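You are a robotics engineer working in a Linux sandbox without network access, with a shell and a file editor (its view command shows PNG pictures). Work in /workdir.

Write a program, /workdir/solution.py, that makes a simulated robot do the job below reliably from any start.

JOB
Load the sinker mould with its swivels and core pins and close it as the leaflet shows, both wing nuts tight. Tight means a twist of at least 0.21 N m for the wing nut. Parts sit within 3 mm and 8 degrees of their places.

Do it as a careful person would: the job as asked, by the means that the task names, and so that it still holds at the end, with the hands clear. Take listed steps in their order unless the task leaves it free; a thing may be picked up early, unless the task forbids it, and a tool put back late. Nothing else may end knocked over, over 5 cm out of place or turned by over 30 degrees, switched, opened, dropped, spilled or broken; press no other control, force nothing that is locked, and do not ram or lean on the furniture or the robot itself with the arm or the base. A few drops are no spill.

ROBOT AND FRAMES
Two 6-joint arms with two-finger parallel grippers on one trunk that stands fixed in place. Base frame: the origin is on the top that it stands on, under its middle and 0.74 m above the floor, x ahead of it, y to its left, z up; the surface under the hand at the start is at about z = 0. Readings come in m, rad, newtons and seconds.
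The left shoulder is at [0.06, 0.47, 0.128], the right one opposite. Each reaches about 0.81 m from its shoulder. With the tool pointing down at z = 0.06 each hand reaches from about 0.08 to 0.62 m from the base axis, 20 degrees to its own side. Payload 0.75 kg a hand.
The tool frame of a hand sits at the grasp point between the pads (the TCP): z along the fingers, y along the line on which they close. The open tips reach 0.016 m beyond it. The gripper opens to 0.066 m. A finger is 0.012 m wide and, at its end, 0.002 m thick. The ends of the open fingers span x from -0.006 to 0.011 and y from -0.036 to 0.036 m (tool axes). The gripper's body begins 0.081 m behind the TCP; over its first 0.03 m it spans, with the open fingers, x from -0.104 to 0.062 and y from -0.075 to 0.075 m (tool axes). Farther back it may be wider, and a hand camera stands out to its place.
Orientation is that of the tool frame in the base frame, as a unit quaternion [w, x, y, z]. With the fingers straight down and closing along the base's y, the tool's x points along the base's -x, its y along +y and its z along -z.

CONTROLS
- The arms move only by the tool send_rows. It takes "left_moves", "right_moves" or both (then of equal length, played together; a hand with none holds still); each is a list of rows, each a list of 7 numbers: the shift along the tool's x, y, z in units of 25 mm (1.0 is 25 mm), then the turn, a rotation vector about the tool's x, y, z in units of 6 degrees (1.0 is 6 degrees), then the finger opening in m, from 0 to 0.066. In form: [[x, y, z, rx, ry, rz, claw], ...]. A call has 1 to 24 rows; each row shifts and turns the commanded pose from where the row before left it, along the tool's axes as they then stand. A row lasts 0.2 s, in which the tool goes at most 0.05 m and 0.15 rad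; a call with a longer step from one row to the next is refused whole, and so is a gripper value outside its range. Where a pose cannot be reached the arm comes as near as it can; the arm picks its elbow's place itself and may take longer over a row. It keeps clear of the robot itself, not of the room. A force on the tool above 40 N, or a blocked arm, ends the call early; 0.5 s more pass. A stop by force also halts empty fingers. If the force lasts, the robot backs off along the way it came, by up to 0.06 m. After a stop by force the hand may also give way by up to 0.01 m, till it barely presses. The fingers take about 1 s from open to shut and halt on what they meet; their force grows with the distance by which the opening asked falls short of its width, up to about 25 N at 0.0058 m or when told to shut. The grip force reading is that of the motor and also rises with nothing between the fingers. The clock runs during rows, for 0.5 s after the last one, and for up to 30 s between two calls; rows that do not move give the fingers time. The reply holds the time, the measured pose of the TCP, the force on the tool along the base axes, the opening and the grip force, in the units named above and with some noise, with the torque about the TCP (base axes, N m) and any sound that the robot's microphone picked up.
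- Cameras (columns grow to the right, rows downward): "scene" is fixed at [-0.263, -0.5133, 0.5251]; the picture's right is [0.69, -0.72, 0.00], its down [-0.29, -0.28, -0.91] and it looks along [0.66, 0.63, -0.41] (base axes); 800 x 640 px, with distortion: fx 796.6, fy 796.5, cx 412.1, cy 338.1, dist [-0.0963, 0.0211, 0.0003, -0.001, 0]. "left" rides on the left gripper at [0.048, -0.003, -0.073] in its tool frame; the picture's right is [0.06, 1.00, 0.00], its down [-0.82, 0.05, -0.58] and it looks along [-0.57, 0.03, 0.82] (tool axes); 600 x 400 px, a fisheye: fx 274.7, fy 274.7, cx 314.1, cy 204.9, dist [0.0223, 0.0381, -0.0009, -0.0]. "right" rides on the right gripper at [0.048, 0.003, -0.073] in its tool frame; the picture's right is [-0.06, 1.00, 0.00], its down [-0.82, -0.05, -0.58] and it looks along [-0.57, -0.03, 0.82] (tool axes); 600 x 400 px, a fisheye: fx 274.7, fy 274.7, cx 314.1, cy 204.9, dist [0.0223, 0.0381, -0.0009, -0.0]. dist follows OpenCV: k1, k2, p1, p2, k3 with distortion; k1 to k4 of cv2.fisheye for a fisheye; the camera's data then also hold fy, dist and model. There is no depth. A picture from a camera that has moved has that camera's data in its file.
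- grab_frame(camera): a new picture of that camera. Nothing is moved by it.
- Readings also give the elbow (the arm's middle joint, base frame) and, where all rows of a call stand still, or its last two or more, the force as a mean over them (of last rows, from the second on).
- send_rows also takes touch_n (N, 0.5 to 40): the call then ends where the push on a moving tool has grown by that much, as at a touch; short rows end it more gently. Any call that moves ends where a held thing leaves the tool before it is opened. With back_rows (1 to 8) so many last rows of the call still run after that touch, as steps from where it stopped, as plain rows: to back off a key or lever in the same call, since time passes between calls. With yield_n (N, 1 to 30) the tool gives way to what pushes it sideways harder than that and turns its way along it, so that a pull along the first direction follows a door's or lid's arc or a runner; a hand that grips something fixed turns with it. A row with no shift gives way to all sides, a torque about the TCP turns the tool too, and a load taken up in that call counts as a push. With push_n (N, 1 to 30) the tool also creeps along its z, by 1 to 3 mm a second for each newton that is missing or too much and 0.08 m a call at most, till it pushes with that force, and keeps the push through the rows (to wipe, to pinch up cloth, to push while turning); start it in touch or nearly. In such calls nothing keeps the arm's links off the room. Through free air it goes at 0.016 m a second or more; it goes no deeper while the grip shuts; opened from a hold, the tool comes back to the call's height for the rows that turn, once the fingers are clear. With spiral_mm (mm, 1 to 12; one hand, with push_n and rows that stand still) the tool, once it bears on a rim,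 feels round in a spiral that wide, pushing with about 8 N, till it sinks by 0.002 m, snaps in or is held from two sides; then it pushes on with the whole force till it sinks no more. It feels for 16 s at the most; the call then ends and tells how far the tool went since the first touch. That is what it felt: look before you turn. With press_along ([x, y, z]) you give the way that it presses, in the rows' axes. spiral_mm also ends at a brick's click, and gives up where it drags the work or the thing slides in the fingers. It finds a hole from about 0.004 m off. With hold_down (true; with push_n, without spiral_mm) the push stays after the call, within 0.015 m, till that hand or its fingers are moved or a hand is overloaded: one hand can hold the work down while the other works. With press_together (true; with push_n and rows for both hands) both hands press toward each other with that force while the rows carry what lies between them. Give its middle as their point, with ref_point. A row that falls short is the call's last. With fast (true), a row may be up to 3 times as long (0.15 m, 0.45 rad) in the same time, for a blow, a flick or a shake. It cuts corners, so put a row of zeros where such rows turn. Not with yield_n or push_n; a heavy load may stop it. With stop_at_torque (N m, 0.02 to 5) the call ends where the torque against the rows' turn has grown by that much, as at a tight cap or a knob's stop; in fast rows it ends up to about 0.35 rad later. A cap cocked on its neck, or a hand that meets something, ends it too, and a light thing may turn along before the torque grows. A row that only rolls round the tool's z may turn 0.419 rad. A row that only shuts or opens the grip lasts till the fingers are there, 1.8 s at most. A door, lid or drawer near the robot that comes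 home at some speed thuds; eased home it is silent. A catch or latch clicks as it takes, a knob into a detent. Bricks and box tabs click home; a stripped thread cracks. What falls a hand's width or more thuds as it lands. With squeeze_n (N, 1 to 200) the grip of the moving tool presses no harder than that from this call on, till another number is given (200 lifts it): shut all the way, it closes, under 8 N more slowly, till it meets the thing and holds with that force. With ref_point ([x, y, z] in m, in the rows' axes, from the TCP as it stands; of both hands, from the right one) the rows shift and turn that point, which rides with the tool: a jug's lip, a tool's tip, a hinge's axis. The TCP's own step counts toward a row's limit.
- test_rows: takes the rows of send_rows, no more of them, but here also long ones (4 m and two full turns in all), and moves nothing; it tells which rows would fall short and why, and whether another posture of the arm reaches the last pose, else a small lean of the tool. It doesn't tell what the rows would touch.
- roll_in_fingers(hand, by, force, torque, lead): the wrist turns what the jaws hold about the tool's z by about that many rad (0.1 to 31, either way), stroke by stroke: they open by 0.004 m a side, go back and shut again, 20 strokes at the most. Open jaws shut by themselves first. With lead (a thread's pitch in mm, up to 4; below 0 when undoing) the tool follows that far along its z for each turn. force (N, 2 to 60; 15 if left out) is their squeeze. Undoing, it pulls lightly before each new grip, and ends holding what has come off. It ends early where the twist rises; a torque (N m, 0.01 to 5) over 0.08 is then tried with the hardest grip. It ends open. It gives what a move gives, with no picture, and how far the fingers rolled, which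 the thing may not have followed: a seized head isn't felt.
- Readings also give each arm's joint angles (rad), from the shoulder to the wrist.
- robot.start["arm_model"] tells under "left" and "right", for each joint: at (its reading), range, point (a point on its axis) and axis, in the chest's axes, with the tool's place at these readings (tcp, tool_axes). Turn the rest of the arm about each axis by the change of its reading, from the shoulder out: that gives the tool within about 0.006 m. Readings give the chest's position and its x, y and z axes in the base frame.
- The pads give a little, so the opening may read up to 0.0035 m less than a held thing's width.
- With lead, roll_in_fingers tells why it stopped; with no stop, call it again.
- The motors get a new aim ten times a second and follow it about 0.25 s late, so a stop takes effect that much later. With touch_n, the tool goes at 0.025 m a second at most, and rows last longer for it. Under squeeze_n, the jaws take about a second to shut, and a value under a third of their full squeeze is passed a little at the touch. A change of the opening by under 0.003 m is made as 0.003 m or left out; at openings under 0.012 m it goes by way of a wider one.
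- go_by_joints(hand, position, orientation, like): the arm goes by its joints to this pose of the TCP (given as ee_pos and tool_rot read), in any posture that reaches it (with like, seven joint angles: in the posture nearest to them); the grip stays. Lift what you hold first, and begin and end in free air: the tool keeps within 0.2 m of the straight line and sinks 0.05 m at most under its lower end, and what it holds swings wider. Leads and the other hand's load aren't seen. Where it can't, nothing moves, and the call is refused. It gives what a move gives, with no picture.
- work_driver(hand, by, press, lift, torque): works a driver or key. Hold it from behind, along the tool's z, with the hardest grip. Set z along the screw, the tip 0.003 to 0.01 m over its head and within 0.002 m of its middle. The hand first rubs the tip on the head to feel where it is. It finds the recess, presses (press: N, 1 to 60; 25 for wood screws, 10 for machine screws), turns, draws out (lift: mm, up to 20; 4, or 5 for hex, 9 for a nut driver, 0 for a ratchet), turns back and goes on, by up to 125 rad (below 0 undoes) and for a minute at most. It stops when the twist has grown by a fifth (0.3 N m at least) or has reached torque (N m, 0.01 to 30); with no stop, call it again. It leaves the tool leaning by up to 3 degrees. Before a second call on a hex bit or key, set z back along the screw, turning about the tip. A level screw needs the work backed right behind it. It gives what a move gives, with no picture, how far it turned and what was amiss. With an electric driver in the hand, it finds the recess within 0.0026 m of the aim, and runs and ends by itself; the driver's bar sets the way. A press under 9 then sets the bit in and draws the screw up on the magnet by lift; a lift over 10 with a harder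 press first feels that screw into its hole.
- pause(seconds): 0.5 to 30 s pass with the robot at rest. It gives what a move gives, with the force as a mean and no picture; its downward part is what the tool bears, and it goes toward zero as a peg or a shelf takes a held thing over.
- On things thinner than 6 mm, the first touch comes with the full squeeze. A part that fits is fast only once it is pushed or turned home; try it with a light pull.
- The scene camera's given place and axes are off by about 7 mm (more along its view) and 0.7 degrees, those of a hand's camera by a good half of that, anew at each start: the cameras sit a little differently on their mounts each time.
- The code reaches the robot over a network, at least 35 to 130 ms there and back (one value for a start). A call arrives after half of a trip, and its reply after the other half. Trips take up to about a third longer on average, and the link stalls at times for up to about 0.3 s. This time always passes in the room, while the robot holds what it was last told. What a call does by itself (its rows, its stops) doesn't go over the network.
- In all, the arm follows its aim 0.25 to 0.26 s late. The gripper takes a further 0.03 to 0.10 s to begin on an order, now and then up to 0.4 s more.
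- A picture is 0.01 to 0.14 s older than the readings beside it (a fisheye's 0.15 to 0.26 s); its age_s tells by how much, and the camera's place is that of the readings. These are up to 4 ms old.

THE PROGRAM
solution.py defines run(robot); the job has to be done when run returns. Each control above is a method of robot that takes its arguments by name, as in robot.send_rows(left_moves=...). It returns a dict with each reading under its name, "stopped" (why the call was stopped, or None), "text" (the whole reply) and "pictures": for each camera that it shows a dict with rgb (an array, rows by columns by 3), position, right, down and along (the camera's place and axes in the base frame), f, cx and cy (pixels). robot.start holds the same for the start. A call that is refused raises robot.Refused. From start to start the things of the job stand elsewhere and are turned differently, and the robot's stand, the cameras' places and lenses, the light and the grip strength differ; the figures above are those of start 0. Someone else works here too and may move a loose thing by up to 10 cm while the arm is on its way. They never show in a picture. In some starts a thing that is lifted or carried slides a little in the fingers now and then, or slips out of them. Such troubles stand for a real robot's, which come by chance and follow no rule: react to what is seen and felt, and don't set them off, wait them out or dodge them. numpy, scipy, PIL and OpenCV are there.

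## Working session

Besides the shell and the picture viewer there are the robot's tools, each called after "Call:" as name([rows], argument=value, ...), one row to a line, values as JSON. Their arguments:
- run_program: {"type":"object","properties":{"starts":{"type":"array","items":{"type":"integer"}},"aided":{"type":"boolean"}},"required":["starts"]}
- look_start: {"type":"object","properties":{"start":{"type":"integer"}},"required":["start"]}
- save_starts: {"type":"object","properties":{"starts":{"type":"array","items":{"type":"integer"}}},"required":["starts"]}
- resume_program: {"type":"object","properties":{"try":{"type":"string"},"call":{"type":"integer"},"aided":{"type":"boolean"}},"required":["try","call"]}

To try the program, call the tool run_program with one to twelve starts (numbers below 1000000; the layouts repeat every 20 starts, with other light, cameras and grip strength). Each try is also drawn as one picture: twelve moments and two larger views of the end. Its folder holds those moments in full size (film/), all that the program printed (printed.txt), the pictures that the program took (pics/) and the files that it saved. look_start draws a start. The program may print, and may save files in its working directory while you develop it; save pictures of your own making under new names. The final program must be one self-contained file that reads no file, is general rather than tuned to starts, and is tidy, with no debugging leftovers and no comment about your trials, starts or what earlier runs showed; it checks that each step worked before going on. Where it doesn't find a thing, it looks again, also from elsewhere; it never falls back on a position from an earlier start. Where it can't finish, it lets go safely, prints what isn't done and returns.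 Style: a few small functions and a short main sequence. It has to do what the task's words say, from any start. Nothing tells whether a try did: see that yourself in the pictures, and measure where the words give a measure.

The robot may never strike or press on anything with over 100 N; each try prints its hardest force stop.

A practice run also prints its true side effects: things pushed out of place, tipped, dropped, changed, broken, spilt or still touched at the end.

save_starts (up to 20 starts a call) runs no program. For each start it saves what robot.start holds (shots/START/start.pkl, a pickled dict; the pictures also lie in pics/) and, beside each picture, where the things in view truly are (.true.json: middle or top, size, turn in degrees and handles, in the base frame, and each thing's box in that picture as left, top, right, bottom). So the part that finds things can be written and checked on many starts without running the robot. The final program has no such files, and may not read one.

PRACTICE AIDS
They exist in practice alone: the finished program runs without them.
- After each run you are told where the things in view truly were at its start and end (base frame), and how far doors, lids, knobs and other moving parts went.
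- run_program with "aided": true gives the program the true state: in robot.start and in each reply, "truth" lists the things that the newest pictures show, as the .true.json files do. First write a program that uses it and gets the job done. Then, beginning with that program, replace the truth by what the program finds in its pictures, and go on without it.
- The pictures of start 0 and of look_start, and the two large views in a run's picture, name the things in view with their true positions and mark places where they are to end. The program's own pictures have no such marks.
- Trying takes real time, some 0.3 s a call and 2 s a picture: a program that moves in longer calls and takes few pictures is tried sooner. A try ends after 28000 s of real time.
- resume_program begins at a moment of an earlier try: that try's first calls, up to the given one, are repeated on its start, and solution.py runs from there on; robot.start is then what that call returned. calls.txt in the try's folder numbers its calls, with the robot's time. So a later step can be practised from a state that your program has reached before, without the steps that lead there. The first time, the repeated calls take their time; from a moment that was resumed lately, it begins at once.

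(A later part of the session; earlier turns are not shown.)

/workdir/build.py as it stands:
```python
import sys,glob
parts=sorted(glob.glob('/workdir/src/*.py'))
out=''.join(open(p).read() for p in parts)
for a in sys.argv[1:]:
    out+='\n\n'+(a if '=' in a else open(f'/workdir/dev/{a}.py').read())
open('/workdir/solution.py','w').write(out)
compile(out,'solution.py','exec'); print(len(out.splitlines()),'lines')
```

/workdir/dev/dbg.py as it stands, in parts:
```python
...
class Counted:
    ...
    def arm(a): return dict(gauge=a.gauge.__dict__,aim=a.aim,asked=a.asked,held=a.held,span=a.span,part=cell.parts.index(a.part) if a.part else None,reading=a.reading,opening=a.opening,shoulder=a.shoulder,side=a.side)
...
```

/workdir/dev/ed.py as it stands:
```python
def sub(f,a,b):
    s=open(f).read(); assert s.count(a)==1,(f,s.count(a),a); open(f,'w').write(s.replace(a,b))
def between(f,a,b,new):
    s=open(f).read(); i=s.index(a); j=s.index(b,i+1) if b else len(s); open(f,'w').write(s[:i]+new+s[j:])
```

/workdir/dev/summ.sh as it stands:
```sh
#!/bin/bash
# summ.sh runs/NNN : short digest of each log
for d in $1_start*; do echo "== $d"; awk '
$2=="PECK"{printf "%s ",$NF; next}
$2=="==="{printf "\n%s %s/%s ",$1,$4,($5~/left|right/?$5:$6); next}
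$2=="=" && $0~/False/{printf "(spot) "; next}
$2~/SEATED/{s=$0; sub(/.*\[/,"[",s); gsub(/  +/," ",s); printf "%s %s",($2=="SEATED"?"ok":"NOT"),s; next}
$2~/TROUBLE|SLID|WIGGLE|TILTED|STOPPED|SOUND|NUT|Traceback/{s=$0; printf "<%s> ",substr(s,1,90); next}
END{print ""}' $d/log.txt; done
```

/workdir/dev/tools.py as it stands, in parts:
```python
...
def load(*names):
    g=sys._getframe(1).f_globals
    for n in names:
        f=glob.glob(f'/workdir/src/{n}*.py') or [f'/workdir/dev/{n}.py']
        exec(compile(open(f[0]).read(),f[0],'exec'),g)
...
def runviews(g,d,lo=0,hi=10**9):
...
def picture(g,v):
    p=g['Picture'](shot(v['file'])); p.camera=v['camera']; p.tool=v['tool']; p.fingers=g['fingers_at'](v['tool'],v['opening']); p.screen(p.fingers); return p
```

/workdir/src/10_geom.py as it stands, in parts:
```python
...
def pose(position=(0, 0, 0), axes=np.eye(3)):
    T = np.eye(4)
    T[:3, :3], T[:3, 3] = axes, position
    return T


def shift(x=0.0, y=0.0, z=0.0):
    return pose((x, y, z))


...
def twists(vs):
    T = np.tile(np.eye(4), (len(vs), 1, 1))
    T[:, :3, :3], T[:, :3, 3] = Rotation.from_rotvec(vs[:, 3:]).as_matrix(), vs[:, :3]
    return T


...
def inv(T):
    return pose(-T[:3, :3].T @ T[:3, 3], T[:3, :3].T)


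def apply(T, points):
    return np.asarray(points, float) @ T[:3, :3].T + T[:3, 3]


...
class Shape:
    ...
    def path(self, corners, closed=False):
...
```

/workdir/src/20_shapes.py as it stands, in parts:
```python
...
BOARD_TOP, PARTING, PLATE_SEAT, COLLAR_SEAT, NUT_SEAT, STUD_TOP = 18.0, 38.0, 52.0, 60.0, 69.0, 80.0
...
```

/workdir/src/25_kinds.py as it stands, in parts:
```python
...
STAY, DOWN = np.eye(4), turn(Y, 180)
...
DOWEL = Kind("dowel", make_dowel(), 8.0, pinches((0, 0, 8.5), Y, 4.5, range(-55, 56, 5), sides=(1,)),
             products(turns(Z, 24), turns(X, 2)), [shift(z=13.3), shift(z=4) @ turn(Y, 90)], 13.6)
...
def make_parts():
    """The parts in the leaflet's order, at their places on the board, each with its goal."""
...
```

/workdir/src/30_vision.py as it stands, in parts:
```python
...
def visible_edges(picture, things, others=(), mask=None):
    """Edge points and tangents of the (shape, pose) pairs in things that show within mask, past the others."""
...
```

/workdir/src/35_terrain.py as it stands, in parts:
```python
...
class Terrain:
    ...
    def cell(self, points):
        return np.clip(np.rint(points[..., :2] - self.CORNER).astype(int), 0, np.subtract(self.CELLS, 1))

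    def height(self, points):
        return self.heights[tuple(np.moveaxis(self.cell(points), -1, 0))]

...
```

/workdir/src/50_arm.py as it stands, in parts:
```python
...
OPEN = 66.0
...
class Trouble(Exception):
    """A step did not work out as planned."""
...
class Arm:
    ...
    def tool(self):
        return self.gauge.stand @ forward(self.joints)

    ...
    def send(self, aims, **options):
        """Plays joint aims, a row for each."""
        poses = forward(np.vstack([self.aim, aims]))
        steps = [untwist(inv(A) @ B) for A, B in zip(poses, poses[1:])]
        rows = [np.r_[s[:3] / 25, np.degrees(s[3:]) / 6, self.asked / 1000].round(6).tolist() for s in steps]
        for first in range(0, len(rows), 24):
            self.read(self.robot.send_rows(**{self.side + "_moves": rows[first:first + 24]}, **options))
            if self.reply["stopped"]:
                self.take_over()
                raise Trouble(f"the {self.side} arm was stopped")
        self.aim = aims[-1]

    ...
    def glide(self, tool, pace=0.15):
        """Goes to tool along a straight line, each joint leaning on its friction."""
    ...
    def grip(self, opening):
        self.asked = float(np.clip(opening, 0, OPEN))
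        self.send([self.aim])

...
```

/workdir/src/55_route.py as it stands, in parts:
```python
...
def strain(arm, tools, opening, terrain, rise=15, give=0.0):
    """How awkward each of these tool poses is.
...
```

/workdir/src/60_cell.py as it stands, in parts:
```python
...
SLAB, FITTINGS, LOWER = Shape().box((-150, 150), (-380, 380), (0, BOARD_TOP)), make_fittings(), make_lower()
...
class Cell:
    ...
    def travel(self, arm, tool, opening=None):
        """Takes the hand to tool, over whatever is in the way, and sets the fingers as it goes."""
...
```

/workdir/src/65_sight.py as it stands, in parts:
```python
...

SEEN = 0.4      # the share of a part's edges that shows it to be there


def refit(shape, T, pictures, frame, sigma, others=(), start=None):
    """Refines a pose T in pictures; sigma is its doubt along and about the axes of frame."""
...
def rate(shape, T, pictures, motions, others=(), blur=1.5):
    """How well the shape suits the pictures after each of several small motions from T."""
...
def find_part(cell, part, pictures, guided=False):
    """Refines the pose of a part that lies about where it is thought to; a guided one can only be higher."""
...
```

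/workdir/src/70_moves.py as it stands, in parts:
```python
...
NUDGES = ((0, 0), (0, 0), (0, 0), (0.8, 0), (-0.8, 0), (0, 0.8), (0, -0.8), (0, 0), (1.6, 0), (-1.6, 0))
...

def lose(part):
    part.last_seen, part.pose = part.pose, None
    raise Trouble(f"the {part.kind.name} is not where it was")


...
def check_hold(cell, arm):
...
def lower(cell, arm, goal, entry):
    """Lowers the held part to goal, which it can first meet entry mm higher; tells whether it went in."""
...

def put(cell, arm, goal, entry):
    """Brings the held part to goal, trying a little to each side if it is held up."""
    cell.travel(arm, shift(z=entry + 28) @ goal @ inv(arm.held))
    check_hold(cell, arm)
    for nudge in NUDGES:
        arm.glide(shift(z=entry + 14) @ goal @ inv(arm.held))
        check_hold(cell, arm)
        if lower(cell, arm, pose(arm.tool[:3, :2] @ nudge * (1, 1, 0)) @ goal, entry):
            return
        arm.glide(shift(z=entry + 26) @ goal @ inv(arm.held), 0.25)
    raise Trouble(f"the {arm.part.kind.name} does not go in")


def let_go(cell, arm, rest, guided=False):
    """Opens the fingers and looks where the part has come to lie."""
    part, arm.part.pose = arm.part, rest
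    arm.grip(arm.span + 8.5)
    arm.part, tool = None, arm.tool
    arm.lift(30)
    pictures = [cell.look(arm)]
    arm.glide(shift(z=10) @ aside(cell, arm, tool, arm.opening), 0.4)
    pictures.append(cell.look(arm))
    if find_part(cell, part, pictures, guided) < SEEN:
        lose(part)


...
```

View /workdir/start0/pics/000_scene.png

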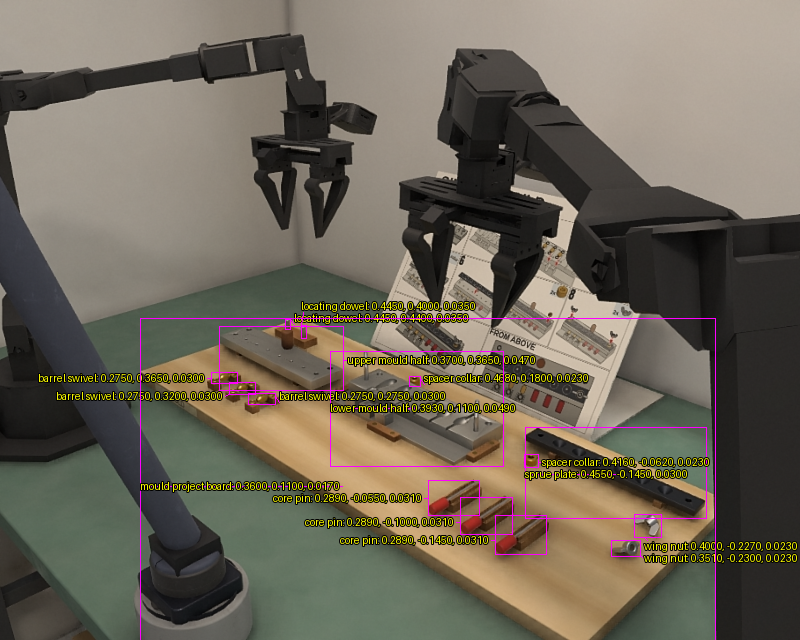

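Call:
run_program(starts=[22,33,40,27])

```text
start 22: the program ran to its end; ended at 640 s after 475 calls; force stops 0; side effects: none; picture: runs/025_start22/film.png
truly, at the start (base frame, m): locating dowel middle [0.445, 0.34, 0.035], turned -90.0 degrees; locating dowel middle [0.445, 0.3, 0.035], turned -90.0 degrees; barrel swivel middle [0.275, 0.265, 0.03], turned -90.0 degrees; barrel swivel middle [0.275, 0.22, 0.03], turned -90.0 degrees; barrel swivel middle [0.275, 0.175, 0.03], turned -90.0 degrees; core pin middle [0.289, -0.155, 0.031], turned -90.0 degrees; core pin middle [0.289, -0.2, 0.031], turned -90.0 degrees; core pin middle [0.289, -0.245, 0.031], turned -90.0 degrees; upper mould half middle [0.37, 0.265, 0.047], turned -90.0 degrees; sprue plate middle [0.455, -0.245, 0.03], turned -90.0 degrees; spacer collar middle [0.472, 0.055, 0.023], turned -69.0 degrees; spacer collar middle [0.502, 0.021, 0.023], turned -114.0 degrees; wing nut middle [0.356, -0.386, 0.009], turned -165.0 degrees; wing nut middle [0.416, -0.266, 0.023], turned -88.0 degrees; lower mould half middle [0.393, 0.01, 0.049], turned -90.0 degrees; mould project board middle [0.36, 0.01, 0.017], turned -90.0 degrees
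truly, at the end (base frame, m): locating dowel middle [0.427, 0.108, 0.038], turned -91.0 degrees; locating dowel middle [0.427, -0.088, 0.038], turned 150.0 degrees; barrel swivel middle [0.371, 0.08, 0.037], turned 90.0 degrees; barrel swivel middle [0.372, 0.052, 0.037], turned -90.0 degrees; barrel swivel middle [0.372, 0.023, 0.037], turned 90.0 degrees; core pin middle [0.397, -0.004, 0.036], turned -90.0 degrees; core pin middle [0.397, -0.032, 0.036], turned -90.0 degrees; core pin middle [0.396, -0.06, 0.036], turned -90.0 degrees; upper mould half middle [0.37, 0.265, 0.047], turned -90.0 degrees; sprue plate middle [0.455, -0.245, 0.03], turned -90.0 degrees; spacer collar middle [0.472, 0.055, 0.023], turned -69.0 degrees; spacer collar middle [0.502, 0.021, 0.023], turned -114.0 degrees; wing nut middle [0.356, -0.386, 0.009], turned -165.0 degrees; wing nut middle [0.416, -0.266, 0.023], turned -88.0 degrees; blue fishing t-shirt middle [0.405, -0.509, 0.035], its own corners (two of the hem, then the upper outer ends) [[0.41, -0.428, 0.002], [0.428, -0.504, 0.001], [0.307, -0.525, 0.001], [0.478, -0.448, 0.003]], the middle of its top edge [0.352, -0.601, 0.002], 17% lying open
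 "solution.py", line 1515, in f
    out=getattr(s.r,n)(**k)
           ~~~~~~~~~~~~^^
Refused: 0.067 is not a number from 0 to 0.066

calls 475 time 767 cpu 51

start 33: the program ran to its end; ended at 889 s after 692 calls; force stops 0; side effects: none; picture: runs/025_start33/film.png
truly, at the start (base frame, m): locating dowel middle [0.445, 0.24, 0.035], turned -90.0 degrees; locating dowel middle [0.445, 0.2, 0.035], turned -90.0 degrees; barrel swivel middle [0.275, 0.165, 0.03], turned -90.0 degrees; barrel swivel middle [0.275, 0.12, 0.03], turned -90.0 degrees; barrel swivel middle [0.275, 0.075, 0.03], turned -90.0 degrees; core pin middle [0.289, -0.255, 0.031], turned -90.0 degrees; core pin middle [0.289, -0.3, 0.031], turned -90.0 degrees; core pin middle [0.289, -0.345, 0.031], turned -90.0 degrees; upper mould half middle [0.37, 0.165, 0.047], turned -90.0 degrees; sprue plate middle [0.455, -0.345, 0.03], turned -90.0 degrees; spacer collar middle [0.469, -0.208, 0.023], turned -155.0 degrees; spacer collar middle [0.382, -0.24, 0.023], turned -78.0 degrees; wing nut middle [0.36, -0.406, 0.023], turned -4.0 degrees; wing nut middle [0.312, -0.397, 0.023], turned 101.0 degrees; blue fishing t-shirt middle [0.405, -0.609, 0.035], its own corners (two of the hem, then the upper outer ends) [[0.41, -0.528, 0.002], [0.428, -0.604, 0.001], [0.307, -0.625, 0.001], [0.478, -0.548, 0.003]], the middle of its top edge [0.352, -0.701, 0.002], 17% lying open; mould leaflet middle [0.628, -0.131, 0.133], turned -92.0 degrees
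truly, at the end (base frame, m): locating dowel middle [0.427, 0.008, 0.038], turned -57.0 degrees; locating dowel middle [0.427, -0.188, 0.038], turned -180.0 degrees; barrel swivel middle [0.373, -0.02, 0.038], turned 89.0 degrees; barrel swivel middle [0.372, -0.048, 0.037], turned 90.0 degrees; barrel swivel middle [0.371, -0.076, 0.037], turned -90.0 degrees; core pin middle [0.397, -0.104, 0.036], turned -90.0 degrees; core pin middle [0.395, -0.132, 0.036], turned -90.0 degrees; core pin middle [0.396, -0.16, 0.036], turned -90.0 degrees; upper mould half middle [0.37, 0.165, 0.047], turned -90.0 degrees; sprue plate middle [0.455, -0.345, 0.03], turned -90.0 degrees; spacer collar middle [0.469, -0.208, 0.023], turned -155.0 degrees; spacer collar middle [0.382, -0.24, 0.023], turned -78.0 degrees; wing nut middle [0.36, -0.406, 0.023], turned -4.0 degrees; wing nut middle [0.312, -0.397, 0.023], turned 101.0 degrees; blue fishing t-shirt middle [0.405, -0.609, 0.035], its own corners (two of the hem, then the upper outer ends) [[0.41, -0.528, 0.002], [0.428, -0.604, 0.001], [0.307, -0.625, 0.001], [0.478, -0.548, 0.003]], the middle of its top edge [0.352, -0.701, 0.002], 17% lying open; mould leaflet middle [0.628, -0.131, 0.133], turned -92.0 degrees
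 "solution.py", line 1515, in f
    out=getattr(s.r,n)(**k)
           ~~~~~~~~~~~~^^
Refused: 0.067 is not a number from 0 to 0.066

calls 692 time 1068 cpu 52

start 40: the program ran to its end; ended at 548 s after 405 calls; force stops 0; side effects: none; picture: runs/025_start40/film.png
truly, at the start (base frame, m): locating dowel middle [0.445, 0.44, 0.035], turned -90.0 degrees; locating dowel middle [0.445, 0.4, 0.035], turned -90.0 degrees; barrel swivel middle [0.275, 0.365, 0.03], turned -90.0 degrees; barrel swivel middle [0.275, 0.32, 0.03], turned -90.0 degrees; barrel swivel middle [0.275, 0.275, 0.03], turned -90.0 degrees; core pin middle [0.289, -0.055, 0.031], turned -90.0 degrees; core pin middle [0.289, -0.1, 0.031], turned -90.0 degrees; core pin middle [0.289, -0.145, 0.031], turned -90.0 degrees; upper mould half middle [0.37, 0.365, 0.047], turned -90.0 degrees; sprue plate middle [0.455, -0.145, 0.03], turned -90.0 degrees; spacer collar middle [0.416, -0.062, 0.023], turned 28.0 degrees; spacer collar middle [0.468, 0.18, 0.023], turned -33.0 degrees; wing nut middle [0.4, -0.227, 0.023], turned -109.0 degrees; wing nut middle [0.351, -0.23, 0.023], turned 161.0 degrees; lower mould half middle [0.393, 0.11, 0.049], turned -90.0 degrees; mould project board middle [0.36, 0.11, 0.017], turned -90.0 degrees
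truly, at the end (base frame, m): locating dowel middle [0.426, 0.208, 0.038], turned -105.0 degrees; locating dowel middle [0.427, 0.012, 0.038], turned -76.0 degrees; barrel swivel middle [0.372, 0.18, 0.037], turned 90.0 degrees; barrel swivel middle [0.371, 0.152, 0.037], turned 91.0 degrees; barrel swivel middle [0.372, 0.124, 0.037], turned -90.0 degrees; core pin middle [0.397, 0.096, 0.036], turned -90.0 degrees; core pin middle [0.396, 0.068, 0.036], turned -90.0 degrees; core pin middle [0.397, 0.04, 0.036], turned -90.0 degrees; upper mould half middle [0.37, 0.365, 0.047], turned -90.0 degrees; sprue plate middle [0.455, -0.145, 0.03], turned -90.0 degrees; spacer collar middle [0.416, -0.062, 0.023], turned 28.0 degrees; spacer collar middle [0.468, 0.18, 0.023], turned -33.0 degrees; wing nut middle [0.4, -0.227, 0.023], turned -109.0 degrees; wing nut middle [0.351, -0.23, 0.023], turned 161.0 degrees; blue fishing t-shirt middle [0.405, -0.409, 0.035], its own corners (two of the hem, then the upper outer ends) [[0.41, -0.328, 0.002], [0.428, -0.404, 0.001], [0.307, -0.425, 0.001], [0.478, -0.348, 0.003]], the middle of its top edge [0.353, -0.501, 0.002], 17% lying open; lower mould half middle [0.393, 0.11, 0.049], turned -90.0 degrees
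 "solution.py", line 1515, in f
    out=getattr(s.r,n)(**k)
           ~~~~~~~~~~~~^^
Refused: 0.067 is not a number from 0 to 0.066

calls 405 time 677 cpu 46

start 27: the program ran to its end; ended at 793 s after 382 calls; force stops 0; side effects: none; picture: runs/025_start27/film.png
truly, at the start (base frame, m): locating dowel middle [0.445, 0.34, 0.035], turned -90.0 degrees; locating dowel middle [0.445, 0.3, 0.035], turned -90.0 degrees; barrel swivel middle [0.275, 0.265, 0.03], turned -90.0 degrees; barrel swivel middle [0.275, 0.22, 0.03], turned -90.0 degrees; barrel swivel middle [0.275, 0.175, 0.03], turned -90.0 degrees; core pin middle [0.289, -0.155, 0.031], turned -90.0 degrees; core pin middle [0.289, -0.2, 0.031], turned -90.0 degrees; core pin middle [0.289, -0.245, 0.031], turned -90.0 degrees; upper mould half middle [0.37, 0.265, 0.047], turned -90.0 degrees; sprue plate middle [0.455, -0.245, 0.03], turned -90.0 degrees; spacer collar middle [0.325, -0.095, 0.023], turned -178.0 degrees; spacer collar middle [0.495, -0.182, 0.023], turned 104.0 degrees; wing nut middle [0.557, -0.346, 0.006], turned 24.0 degrees; wing nut middle [0.402, -0.273, 0.023], turned 132.0 degrees; lower mould half middle [0.393, 0.01, 0.049], turned -90.0 degrees; mould project board middle [0.36, 0.01, 0.017], turned -90.0 degrees
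truly, at the end (base frame, m): locating dowel middle [0.427, 0.108, 0.038], turned -105.0 degrees; locating dowel middle [0.427, -0.088, 0.038], turned 166.0 degrees; barrel swivel middle [0.275, 0.265, 0.03], turned -90.0 degrees; barrel swivel middle [0.275, 0.22, 0.03], turned -90.0 degrees; barrel swivel middle [0.275, 0.175, 0.03], turned -90.0 degrees; core pin middle [0.289, -0.155, 0.031], turned -90.0 degrees; core pin middle [0.289, -0.2, 0.031], turned -90.0 degrees; core pin middle [0.289, -0.245, 0.031], turned -90.0 degrees; upper mould half middle [0.37, 0.265, 0.047], turned -90.0 degrees; sprue plate middle [0.455, -0.245, 0.03], turned -90.0 degrees; spacer collar middle [0.325, -0.095, 0.023], turned -178.0 degrees; spacer collar middle [0.495, -0.182, 0.023], turned 104.0 degrees; wing nut middle [0.557, -0.346, 0.006], turned 24.0 degrees; wing nut middle [0.402, -0.273, 0.023], turned 132.0 degrees; blue fishing t-shirt middle [0.405, -0.509, 0.035], its own corners (two of the hem, then the upper outer ends) [[0.41, -0.428, 0.002], [0.428, -0.504, 0.001], [0.307, -0.525, 0.001], [0.478, -0.448, 0.003]], the middle of its top edge [0.353, -0.601, 0.002], 17% lying open; mould project board middle [0.36, 0.01, 0.017], turned -90.0 degrees
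le "solution.py", line 1334, in find_again
    search(cell, [part], place)
    ~~~~~~^^^^^^^^^^^^^^^^^^^^^
  File "solution.py", line 1322, in search
    raise Failure(f"a {next(part for part in parts if part.pose is None).kind.name} is not to be seen")
<run_path>.Failure: a dowel is not to be seen

calls 382 time 954 cpu 295
```

```bash
cd /workdir && dev/summ.sh runs/025
```

```text
== runs/025_start22

65 dowel/left (spot) 0.1 
108 dowel/right 13.4! 0.8 ok [ 0.13 0.44 -0.41] 0.2 deg
163 dowel/left 0.9 ok [-0.01 0.15 -1.88] 0.3 deg
201 swivel/left 1.4 ok [-0.24 -0.47 0.36] 1.1 deg
239 swivel/left 0.5 ok [0.45 0.11 0.17] 0.5 deg
274 swivel/left 0.7 ok [-1.12 0.08 0.39] 0.5 deg
308 core/right -0.7 NOT [-2.44 -0.55 -0.38] 1.1 deg
349 core/right 0.4 ok [ 0.34 -0.48 -0.69] 0.9 deg
396 core/right 0.5 ok [ 0.42 -0.03 -0.47] 1.1 deg
437 core/right -0.6 ok [ 0.31 0.14 -0.42] 1.3 deg
472 upper/left < 475 Traceback (most recent call last):> 
== runs/025_start27

63 dowel/left (spot) 1.0 
99 dowel/right < 116 SLID? 1> < 122 SLID? 1> 13.0! 0.8 ok [-0.14 0.25 1.32] 0.1 deg
161 dowel/left 0.4 < 197 TROUBLE the dowel is not where it was> < 382 Traceback (most recent call last):> 
== runs/025_start33

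63 dowel/left (spot) 0.3 
100 dowel/right < 121 SLID? 1> 0.4 ok [-0.37 -0.06 -0.92] 0.3 deg
151 dowel/left 12.4! 13.4! 12.6! 13.4! 13.0! 13.2! 12.5! 13.2! 13.4! 12.9! < 322 TROUBLE the dowel does not go in> < 324 SLID? 1> (spot) < 328 SLID? 1> < 330 SLID? 2> -0.1 
358 dowel/left 1.0 ok [ 0.09 -0.05 -0.46] 0.2 deg
401 swivel/right 0.2 ok [-0.69 -0.54 0.22] 0.8 deg
434 swivel/left (spot) 0.1 
472 swivel/right 0.3 ok [-0.05 0.03 0.09] 1.4 deg
507 swivel/left 1.5 ok [ 1.14 -0.42 0.68] 1.3 deg
556 core/right -1.7 NOT [-1.82 -0.46 -0.56] 1.9 deg
590 core/right 0.3 ok [ 0.47 -0.41 -0.69] 0.8 deg
623 core/right -0.3 ok [-1.61 -0.21 -0.53] 2.0 deg
656 core/right -0.0 ok [ 0.6 -0.38 -0.37] 1.6 deg
689 upper/left < 692 Traceback (most recent call last):> 
== runs/025_start40

63 dowel/left 1.4 ok [-0.08 -0.14 -0.12] 0.2 deg
104 dowel/left 0.0 ok [-0.59 -0.04 -0.77] 0.7 deg
149 swivel/left 0.0 ok [ 1.07 -0.65 -0.04] 0.2 deg
200 swivel/left 0.8 ok [-0.47 0.33 0.04] 0.5 deg
242 swivel/left 2.4! 1.0 ok [-0.37 -0.51 0.17] 0.6 deg
289 core/left 0.7 ok [ 0.53 -0.4 -0.68] 0.6 deg
328 core/left -0.1 ok [-0.19 -0.36 -0.52] 1.2 deg
366 core/right < 385 SLID? 1> 0.5 ok [ 0.88 -0.08 -0.1 ] 0.3 deg
402 upper/left < 405 Traceback (most recent call last):> 
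```

```bash
cd /workdir && awk '$1>=175 && $1<=205' runs/025_start27/log.txt | cut -c1-170; ls runs/025_start27/o01[89]*
```

```text
 175     grip (0,) -> 6.6 force 32.9
 176     glide z 71.2 miss [-1.11 -0.04 -0.79] rot [-0.  0.  0.] push -4.7 
 177 look left 0.84 tip [ 83.4 330.2  69.9] corr [ 0.08  0.11 -0.41] open 6.6
 177   refit 0.60 d [-0.71 -0.29 -0.01 | -0.7 -0.9 0.4] at [ 2.42 -0.09 16.81] tilt 178.1 -1.0
 177   = dest [67.  98.  37.7] True part tilt 0 tilt 2 q [-0.8  0.7 -0.4 -0.   1.3 -0.2]
 179 look left 0.76 tip [ 67.  102.1  90.6] corr [0.67 0.14 0.03] open 6.6
 179   refit 0.48 d [0.02 -0.06 0.00 | -0.5 0.2 0.2] at [ 2.46 -0.09 16.82] tilt 177.8 -0.8
 180     glide z 71.5 miss [-0.15  1.44  1.99] rot [ 0.1 -0.1 -0. ] push 3.1 
 181 look left 0.74 tip [65.9 99.8 72.9] corr [-0.38 -0.33 -0.62] open 6.6
 181   refit 0.51 d [-0.01 -0.09 0.00 | 0.7 -0.2 -0.3] at [ 2.42 -0.26 16.81] tilt 178.3 -1.0
 186     sink z 39.5 miss [-0.44  0.36 -0.45] rot [-0.5  0.1 -0. ] push 3.6 True
 189     sink z 32.0 miss [-0.34 -0.14  0.25] rot [-0.5  0.3  0.1] push 2.7 True
 192     sink z 25.2 miss [-0.21  0.11 -0.37] rot [-0.5  0.3  0.2] push 3.6 True
 192   PECK dowel entry 13.6 0.4
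 193     grip (15.1,) -> 14.7 force 0.0
 194     glide z 73.3 miss [-1.12  0.46 -0.64] rot [ 0.   0.1 -0.1] push -4.0 
 195 look left 0.72 tip [65.8 98.9 73. ] corr [-0.27 -0.09  0.34] open 14.7
 196     glide z 102.0 miss [ 0.02  0.09 -0.92] rot [-0.2  0.  -0. ] push -5.2 
 197 look left 0.77 tip [ 88.5 134.2 101.1] corr [ 0.08 -0.31  0.03] open 14.7
 197   scan [-0.00 -0.00 -4.00 | 0.0 0.0 0.0]
 197   refit 0.36 d [0.03 0.15 -1.12 | -0.3 0.0 0.0] at [67.03 98.15 35.58] tilt 0.3 0.2
 197 TROUBLE the dowel is not where it was
 198     grip (22.7,) -> 22.7 force 0.0
 199     glide z 131.7 miss [-0.58  0.03 -3.18] rot [ 0.2  0.4 -0.2] push -4.3 
 201 look left 0.72 tip [53.9 79.1 95. ] corr [0.28 0.24 0.23] open 66.1
 203 look left 0.76 tip [ 76.4 120.1  82.4] corr [ 0.08 -0.   -0.13] open 66.1
 203   scan [-3.00 4.00 0.00 | 0.0 0.0 0.0]
 203   refit 0.22 d [0.12 -0.11 0.07 | 0.3 -0.1 0.0] at [ 64.15 102.04  35.65] tilt 0.1 0.1
 205 look left 0.77 tip [ -8.2  72.3 143.5] corr [ 0.06  0.13 -0.63] open 66.1
runs/025_start27/o0181.jpg
runs/025_start27/o0195.jpg
runs/025_start27/o0197.jpg
```

```bash
cd /workdir && awk '$1>=151 && $1<=235' runs/025_start33/log.txt | cut -c1-170
```

```text
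 151 look right 0.83 tip [  88.7 -139.    98.9] corr [-0.01  0.44 -0.1 ] open 15.7
 151   scan [0.00 0.00 -4.00 | 0.0 0.0 0.0]
 151   refit 0.42 d [-0.37 -0.06 0.08 | 0.0 -0.3 0.0] at [ 66.63 -98.06  36.78] tilt 0.3 0.3
 151 SEATED dowel [-0.37 -0.06 -0.92] 0.3 deg
 151 STATE 0
 151 === plan dowel left w 8 tilt 20 q [-0.5  0.2  0.3 -0.   0.7 -0. ]
 154 look left 0.83 tip [ 65.5 299.7 103.7] corr [0.73 0.31 0.51] open 17.8
 154   scan [-1.00 -1.00 0.00 | 0.0 0.0 0.0]
 154   refit 0.74 d [0.49 0.99 0.05 | 0.2 -0.2 0.0] at [ 84.49 329.99  34.55] tilt 0.3 0.1
 155     glide z 77.6 miss [-2.81 -0.21 -0.47] rot [ 0.2  0.3 -0.2] push 0.9 
 156     glide z 62.6 miss [-1.87 -1.02  1.25] rot [ 0.2  0.2 -0.3] push 3.1 
 157 look left 0.83 tip [ 83.  328.7  63.8] corr [ 0.29 -0.13  0.  ] open 17.8
 157   refit 0.65 d [0.19 0.06 0.13 | -0.0 -0.8 -0.0] at [ 84.69 330.05  34.68] tilt 1.0 0.8
 163     sink z 46.7 miss [0.48 0.21 0.12] rot [ 0.1  1.1 -0. ] push 3.5 True
 166     sink z 43.0 miss [-0.24  0.7  -0.68] rot [0.1 1.1 0.1] push 3.3 True
 167     grip (0,) -> 6.6 force 27.4
 168     glide z 72.2 miss [-1.37  0.91 -0.59] rot [ 0.  -0.   0.1] push -5.2 
 169 look left 0.79 tip [ 83.  331.7  71.4] corr [ 0.    0.19 -0.28] open 6.6
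 169   refit 0.82 d [-0.11 -0.16 -0.00 | -0.3 -1.4 0.3] at [ 5.17 -0.04 17.88] tilt 162.4 17.6
 169   = dest [67.  98.  37.7] True part tilt 0 tilt 18 q [-1.   0.8 -0.6  0.3  1.2 -1. ]
 171 look left 0.89 tip [ 67.7 101.   94.3] corr [ 0.37  0.4  -0.03] open 6.6
 171   refit 0.81 d [-0.05 0.09 -0.01 | 0.2 0.3 -0.2] at [ 5.16  0.01 17.84] tilt 162.1 17.9
 172     glide z 72.7 miss [0.83 2.09 1.58] rot [-0.5  0.2  0.2] push 3.6 
 173 look left 0.86 tip [ 67.2 100.   74.2] corr [-0.05 -0.2  -0.07] open 6.6
 173   refit 0.76 d [-0.02 -0.03 -0.01 | -0.1 0.1 0.1] at [ 5.17 -0.01 17.81] tilt 162.0 18.0
 178     sink z 39.5 miss [-0.88 -0.3  -0.62] rot [ 0.2  0.1 -0.2] push 2.8 True
 179     glide z 80.2 miss [-1.1  -0.44 -0.37] rot [-0.2  0.   0. ] push -4.2 
 180     glide z 69.2 miss [-1.75  0.19 -0.2 ] rot [-0.   0.2 -0.3] push 2.7 
 184     sink z 39.5 miss [-0.48  0.27 -2.16] rot [0.4 0.3 0.4] push -0.3 True
 188     sink z 32.0 miss [ 2.66 -0.79  4.81] rot [ 0.2 -0.2 -0.1] push 8.2 False
 188   PECK dowel entry 13.6 12.4!
 189     glide z 84.7 miss [ 1.6   2.68 -0.32] rot [-0.  -0.3  0.7] push -4.4 
 190     glide z 72.7 miss [0.62 1.78 1.05] rot [-0.1 -0.1  0. ] push 1.3 
 191 look left 0.81 tip [ 67.  100.   73.9] corr [-0.08  0.15  0.17] open 6.6
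 191   refit 0.68 d [-0.09 -0.12 -0.01 | -0.4 0.5 0.4] at [ 5.15 -0.05 17.75] tilt 161.5 18.4
 196     sink z 39.5 miss [-0.68  0.06 -1.19] rot [0.6 0.6 0. ] push 2.1 True
 198     sink z 32.0 miss [ 0.08 -0.98  5.76] rot [ 0.4  0.2 -0.1] push 6.6 False
 198   PECK dowel entry 13.6 13.4!
 199     glide z 84.6 miss [0.48 0.02 2.86] rot [ 0.1 -0.2  0.2] push -1.5 
 200     glide z 72.6 miss [-1.08  0.43  3.45] rot [-0.2 -0.1  0.2] push 2.5 
 201 look left 0.84 tip [65.2 98.6 76. ] corr [-0.13 -0.06 -0.07] open 6.6
 201   refit 0.58 d [-0.08 0.05 -0.01 | 0.0 0.3 -0.1] at [ 5.12 -0.01 17.7 ] tilt 161.2 18.7
 206     sink z 39.5 miss [-0.6   0.65 -1.18] rot [-0.4  0.2 -0.1] push 1.7 True
 210     sink z 32.0 miss [ 2.32 -0.87  5.02] rot [-0.9 -0.5  0.2] push 9.8 False
 210   PECK dowel entry 13.6 12.6!
 211     glide z 84.6 miss [ 1.01  2.09 -2.53] rot [ 0.  -0.   0.4] push -5.2 
 212     glide z 72.6 miss [-0.04  2.06  1.55] rot [-0.1  0.1  0.2] push 1.5 
 213 look left 0.84 tip [ 66.4 100.2  74.2] corr [ 0.11 -0.04  0.1 ] open 6.6
 213   refit 0.58 d [-0.17 -0.03 -0.01 | -0.2 -1.0 0.2] at [ 4.85 -0.01 17.64] tilt 162.2 17.8
 217     sink z 39.5 miss [-0.67  0.3   0.36] rot [ 0.3 -1.  -0.3] push 2.6 True
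 222     sink z 32.0 miss [ 1.03 -1.61  5.83] rot [-0.2 -1.4  0.2] push 8.0 False
 222   PECK dowel entry 13.6 13.4!
 223     glide z 84.4 miss [-2.82 -0.7  -3.73] rot [ 0.5 -0.1 -0.2] push -2.4 
 224     glide z 72.4 miss [-1.31 -0.05  1.79] rot [ 0.2 -0.2 -0.1] push 2.3 
 225 look left 0.85 tip [64.8 98.3 74.2] corr [-0.17  0.11  0.01] open 6.6
 225   refit 0.51 d [-0.19 -0.05 0.01 | -0.1 1.0 0.1] at [ 4.81 -0.03 17.54] tilt 161.1 18.8
 231     sink z 39.5 miss [-0.43  0.23 -0.75] rot [-0.4  0.8  0.2] push 2.4 True
 234     sink z 32.0 miss [ 0.82 -0.54  5.39] rot [-0.5  0.5  0.1] push 7.4 False
 234   PECK dowel entry 13.6 13.0!
 235     glide z 84.3 miss [ 1.18  1.48 -0.4 ] rot [-0.6 -0.   0.3] push -4.8 
```

```bash
cd /workdir && cat dev/mont.py; python3 - <<'E'
import cv2,numpy as np
a=[cv2.imread(f'runs/025_start27/o0{n}.jpg') for n in (181,195,197)]
b=[cv2.imread(f'runs/025_start33/o0{n}.jpg') for n in (173,201,225)]
c=lambda im:im[250:650,420:880]
cv2.imwrite('/tmp/a.png',np.vstack([np.hstack([c(i) for i in a]),np.hstack([c(i) for i in b])]))
E
```

```text
import sys,glob,os
from PIL import Image,ImageDraw
def mont(files,out,cols=3,scale=1.0,crop=None,rot=False):
    ims=[]
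    for f in files:
        im=Image.open(f).convert('RGB')
        if crop: im=im.crop(crop)
        if rot: im=im.rotate(180)
        im=im.resize((int(im.width*scale),int(im.height*scale)),Image.BICUBIC)
        ImageDraw.Draw(im).text((3,3),os.path.basename(f),fill=(255,255,0)); ims.append(im)
    w=max(i.width for i in ims);h=max(i.height for i in ims)
    W=Image.new('RGB',(w*min(cols,len(ims)),h*((len(ims)+cols-1)//cols)))
    for i,im in enumerate(ims): W.paste(im,((i%cols)*w,(i//cols)*h))
    W.save(out)
if __name__=='__main__':
    import argparse
    a=argparse.ArgumentParser();a.add_argument('f',nargs='+');a.add_argument('-o',default='/tmp/a.png');a.add_argument('-c',type=int,default=3);a.add_argument('-s',type=float,default=1);a.add_argument('-x');a.add_argument('-r',action='store_true')
    a=a.parse_args();mont(a.f,a.o,a.c,a.s,tuple(map(int,a.x.split(','))) if a.x else None,a.r)
```

View /tmp/a.png

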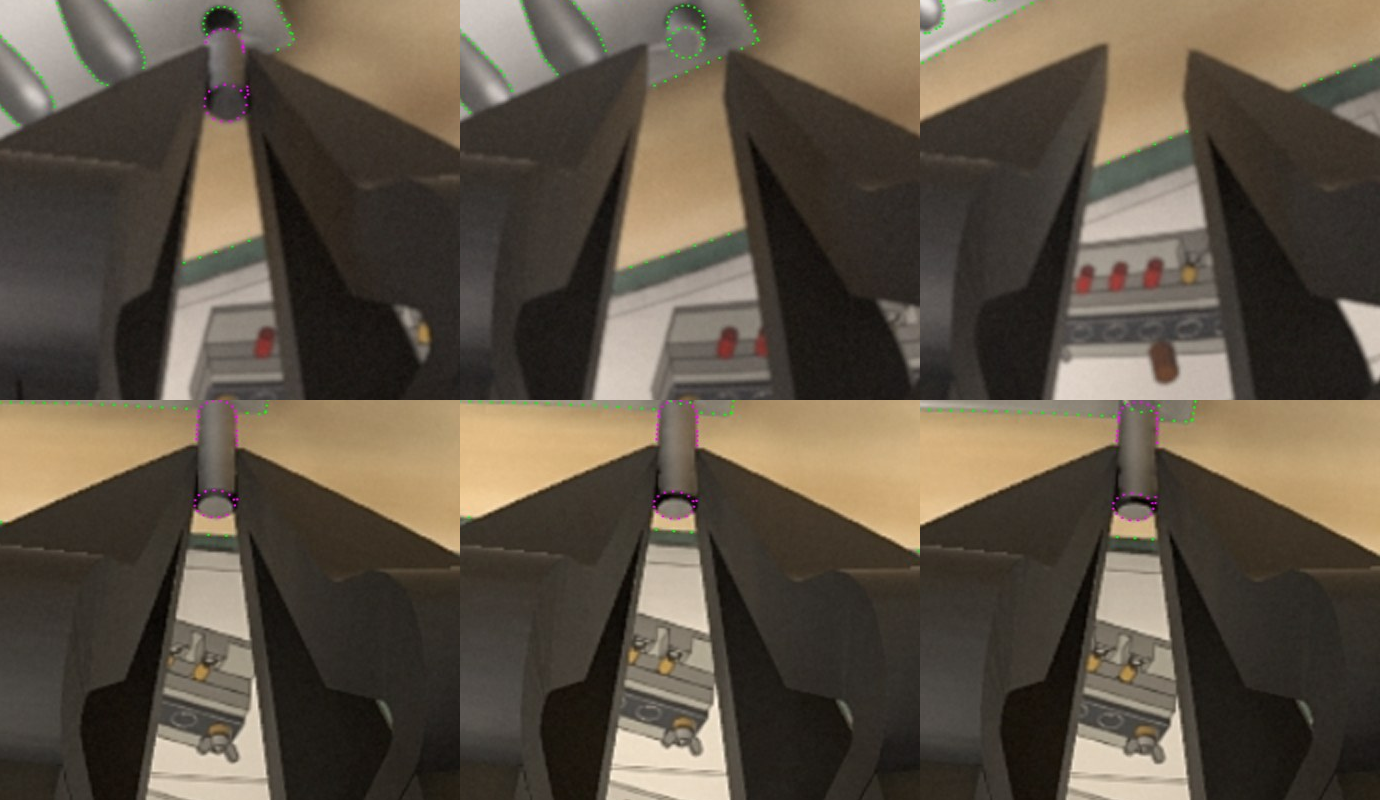

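```bash
cd /workdir && ls runs/025_start33/o0[123]*.jpg | sed 's/.*o0//;s/.jpg//' | tr '\n' ' '; python3 dev/mont.py runs/025_start33/o0{173,191,201,213,225,237}.jpg -x 560,170,710,400 -c 6 -s 1.6
```

```text
100 103 106 117 119 121 123 149 151 154 157 169 171 173 191 201 213 225 237 252 265 276 303 324 326 328 330 332 356 358 360 363 374 376 378 399 
```

View /tmp/a.png

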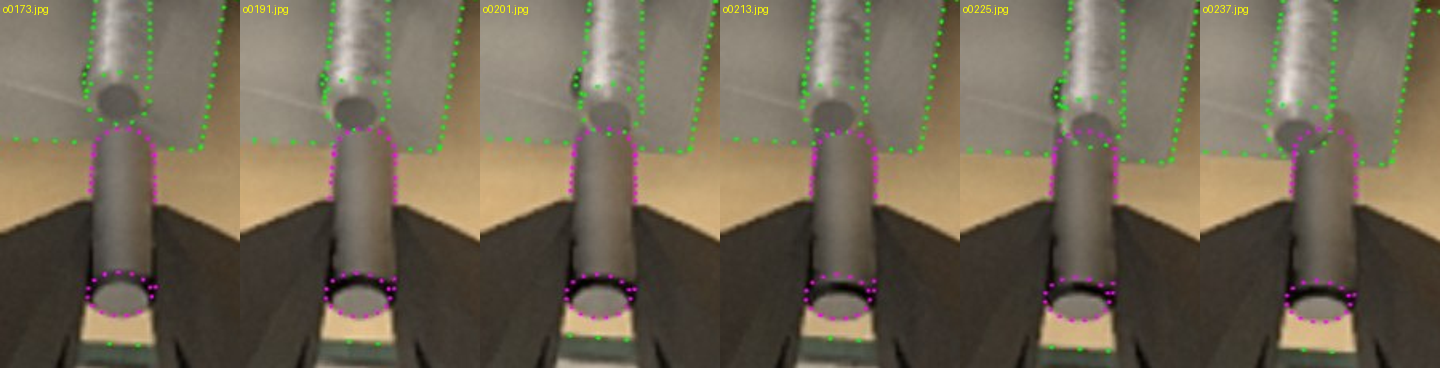

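```bash
cd /workdir && cat dev/tools.py | sed -n 1,62p | grep -n "def \|^ *\"\"\"" ; sed -n '/def runviews/,$p' dev/tools.py; ls runs/025_start27/pics | head -3; python3 dev/mont.py runs/025_start27/o0{197,201,203}.jpg -x 300,100,900,500 -c 3 -s 0.8
```

```text
4:def load(*names):
10:def shot(path):
12:def overlay(pic,groups,scale=2,crop=None,gamma=0.8,r=1):
23:def ortho(pic,origin,u,v,ur,vr,k=8,step=5,gamma=0.8):
24:    """image of plane origin+a*u+b*v ; a horizontal in ur, b vertical (up) in vr"""
38:def getviews(g,f='/workdir/dev/views.pkl'):
43:def best_views(g,V,point,normal,n=3,half=20,u=None,v=None):
52:def runviews(g,d,lo=0,hi=10**9):
61:def picture(g,v):
def runviews(g,d,lo=0,hi=10**9):
    V=[]; N=[int(f[-8:-4]) for f in sorted(glob.glob(d+'/v*.pkl'))]
    P=sorted([f for f in glob.glob(d+'/pics/*.png') if '/000_' not in f],key=lambda f:int(f.split('/')[-1].split('_')[0]))
    F=dict(zip(N[::-1],P[::-1]))
    for f in sorted(glob.glob(d+'/v*.pkl')):
        n=int(f[-8:-4])
        if not lo<=n<=hi: continue
        v=pickle.load(open(f,'rb')); v['n']=n; v['file']=F[n]; V.append(v)
    return V
def picture(g,v):
    p=g['Picture'](shot(v['file'])); p.camera=v['camera']; p.tool=v['tool']; p.fingers=g['fingers_at'](v['tool'],v['opening']); p.screen(p.fingers); return p
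000_left.json
000_left.png
000_right.json
```

View /tmp/a.png

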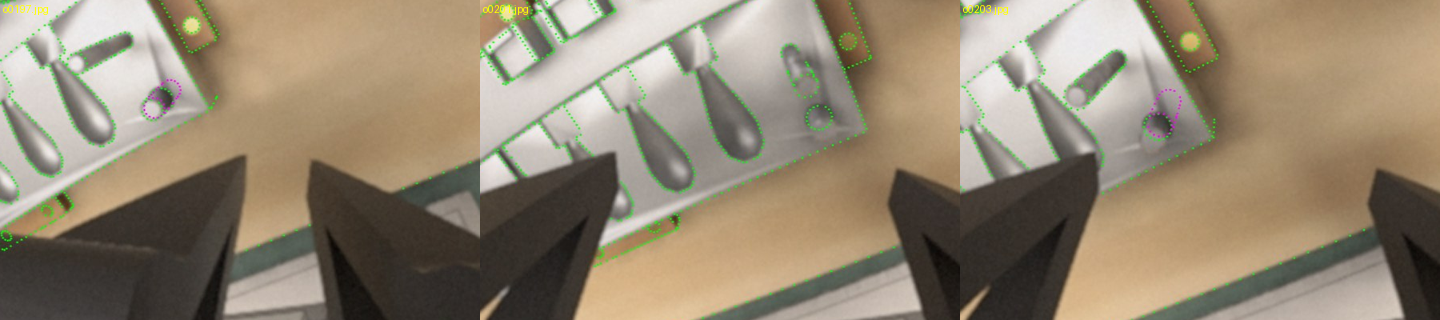

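```bash
cd /workdir && cat > dev/x10.py <<'E'
import sys; sys.path.insert(0,'/workdir/dev')
from tools import *
load('10','20','25','30','35','40','45','50','55','60','65','70')
import re
parts=make_parts()
for d in sorted(glob.glob('/workdir/runs/02[45]_start*')):
    V=runviews(globals(),d,0,420); out={0:[],1:[]}
    for i in (0,1):
        goal=parts[i].goal
        for v in V:
            if v['part'] is not None: continue
            if np.linalg.norm(v['camera'][:3,3]-goal[:3,3])>190: continue
            T=v['poses'][i]
            there=any(P is not None and np.linalg.norm(P[:3,3]-goal[:3,3])<6 for P in v['poses'][:2])
            if T is None or (v['poses'][8][1,3]<100): continue
            p=picture(globals(),v); oth=[(LOWER,STAY)]
            P,_=visible_edges(p,[(DOWEL.shape,goal)],oth+p.fingers,p.frame)
            if len(P)<15: continue
            _,sh=refit(DOWEL.shape,goal,[p],pose(goal[:3,3]),(0.4,0.4,1.5,1,1,1),oth)
            r=rate(DOWEL.shape,goal,[p],np.eye(4)[None],oth,1.0)[0]
            out[int(there)].append('%.2f/%.2f'%(sh,r))
    print(d[-11:],'absent',*out[0][:9],'\n   present',*out[1][:9])
E
python3 dev/x10.py
```

```text
024_start22 absent 0.14/0.08 -0.00/0.02 0.17/0.16 
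   present 0.63/0.36 0.73/0.33 0.51/0.24 0.37/0.25 0.61/0.31
024_start27 absent 
   present 0.62/0.34 0.68/0.34 0.51/0.24 0.41/0.31 0.51/0.25 0.46/0.24 0.64/0.30 0.51/0.28 0.56/0.31
024_start33 absent 0.24/0.13 0.10/0.19 0.46/0.48 0.18/0.13 
   present 0.71/0.20 0.61/0.30 0.47/0.21
024_start40 absent 0.12/0.11 0.09/0.17 0.15/0.38 
   present 0.53/0.21 0.38/0.15 0.57/0.23
025_start22 absent 0.10/0.12 -0.00/0.00 0.27/0.15 
   present 0.65/0.30 0.47/0.37 0.41/0.22 0.55/0.21
025_start27 absent 
   present 0.50/0.34 0.60/0.32 0.54/0.22 0.71/0.39 0.61/0.31 0.54/0.34 0.39/0.19 0.60/0.35 0.44/0.18
025_start33 absent 0.23/0.20 0.45/0.49 0.17/0.16 0.27/0.14 
   present 0.40/0.22 0.49/0.31 0.64/0.20 0.47/0.21
025_start40 absent 0.12/0.10 0.16/0.18 0.45/0.38 
   present 0.55/0.27 0.61/0.31 0.31/0.32 0.52/0.15 0.37/0.21 0.45/0.24
```

```bash
cd /workdir
python3 - <<'E'
import sys; sys.path.insert(0,'dev')
from ed import *
sub('src/50_arm.py',"self.asked / 1000].round(6)","min(self.asked, OPEN) / 1000].round(6)")
sub('src/50_arm.py',"self.asked = float(np.clip(opening, 0, OPEN))","self.asked = opening")
sub('src/70_moves.py','''def lose(part):''','''def backdrop(cell, arm):
    """A pose near the hand's in which the held part shows against the bare board."""
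    terrain, outline = cell.terrain(), apply(arm.tool @ arm.held, np.vstack(arm.part.kind.shape.skins))
    eye = (arm.tool @ arm.gauge.mount)[:3, 3]
    moves = np.array([(x, y, 10) for x in range(-80, 81, 20) for y in range(-60, 61, 20)])
    behind = np.vstack([eye + (outline - eye) * (eye[2] + 10 - z) / (eye[2] - outline[:, 2:]) for z in (BOARD_TOP, PLATE_SEAT)])
    clutter = (np.abs(terrain.height(behind + moves[:, None]) - BOARD_TOP) > 1).mean(1)
    tools = twists(np.c_[moves, 0 * moves]) @ arm.tool
    return tools[np.argmin(strain(arm, tools, arm.opening, terrain, 0) + 5 * clutter + np.linalg.norm(moves, axis=1) / 100)]


def lose(part):''')
between('src/70_moves.py','def put(','def let_go','''def put(cell, arm, goal, entry):
    """Brings the held part to goal, trying a little to each side if it is held up."""
    for nudge in NUDGES:
        cell.travel(arm, shift(z=entry + 28) @ goal @ inv(arm.held))
        check_hold(cell, arm)
        arm.glide(shift(z=entry + 14) @ goal @ inv(arm.held))
        check_hold(cell, arm)
        if lower(cell, arm, pose(arm.tool[:3, :2] @ nudge * (1, 1, 0)) @ goal, entry):
            return
        arm.glide(shift(z=entry + 26) @ goal @ inv(arm.held), 0.25)
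        cell.travel(arm, backdrop(cell, arm))
        arm.views = []
        check_hold(cell, arm)
    raise Trouble(f"the {arm.part.kind.name} does not go in")


''')
sub('src/70_moves.py',"if find_part(cell, part, pictures, guided) < SEEN:","if find_part(cell, part, pictures, guided) < (GLIMPSED if guided else SEEN):")
sub('src/65_sight.py',"SEEN = 0.4      # the share of a part's edges that shows it to be there\n","SEEN = 0.4          # the share of a part's edges that shows it to be there\nGLIMPSED = 0.27     # the like for a part that has been felt to go in\n")
E
python3 build.py dbg nx t2 "WHICH=range(8,14)" && python3 dev/smoke.py
```

```text
1649 lines
undefined: set()
unknown attrs: set()
unused: {'jacobian', '_PICS', 'on_level', 'load_state'}
```

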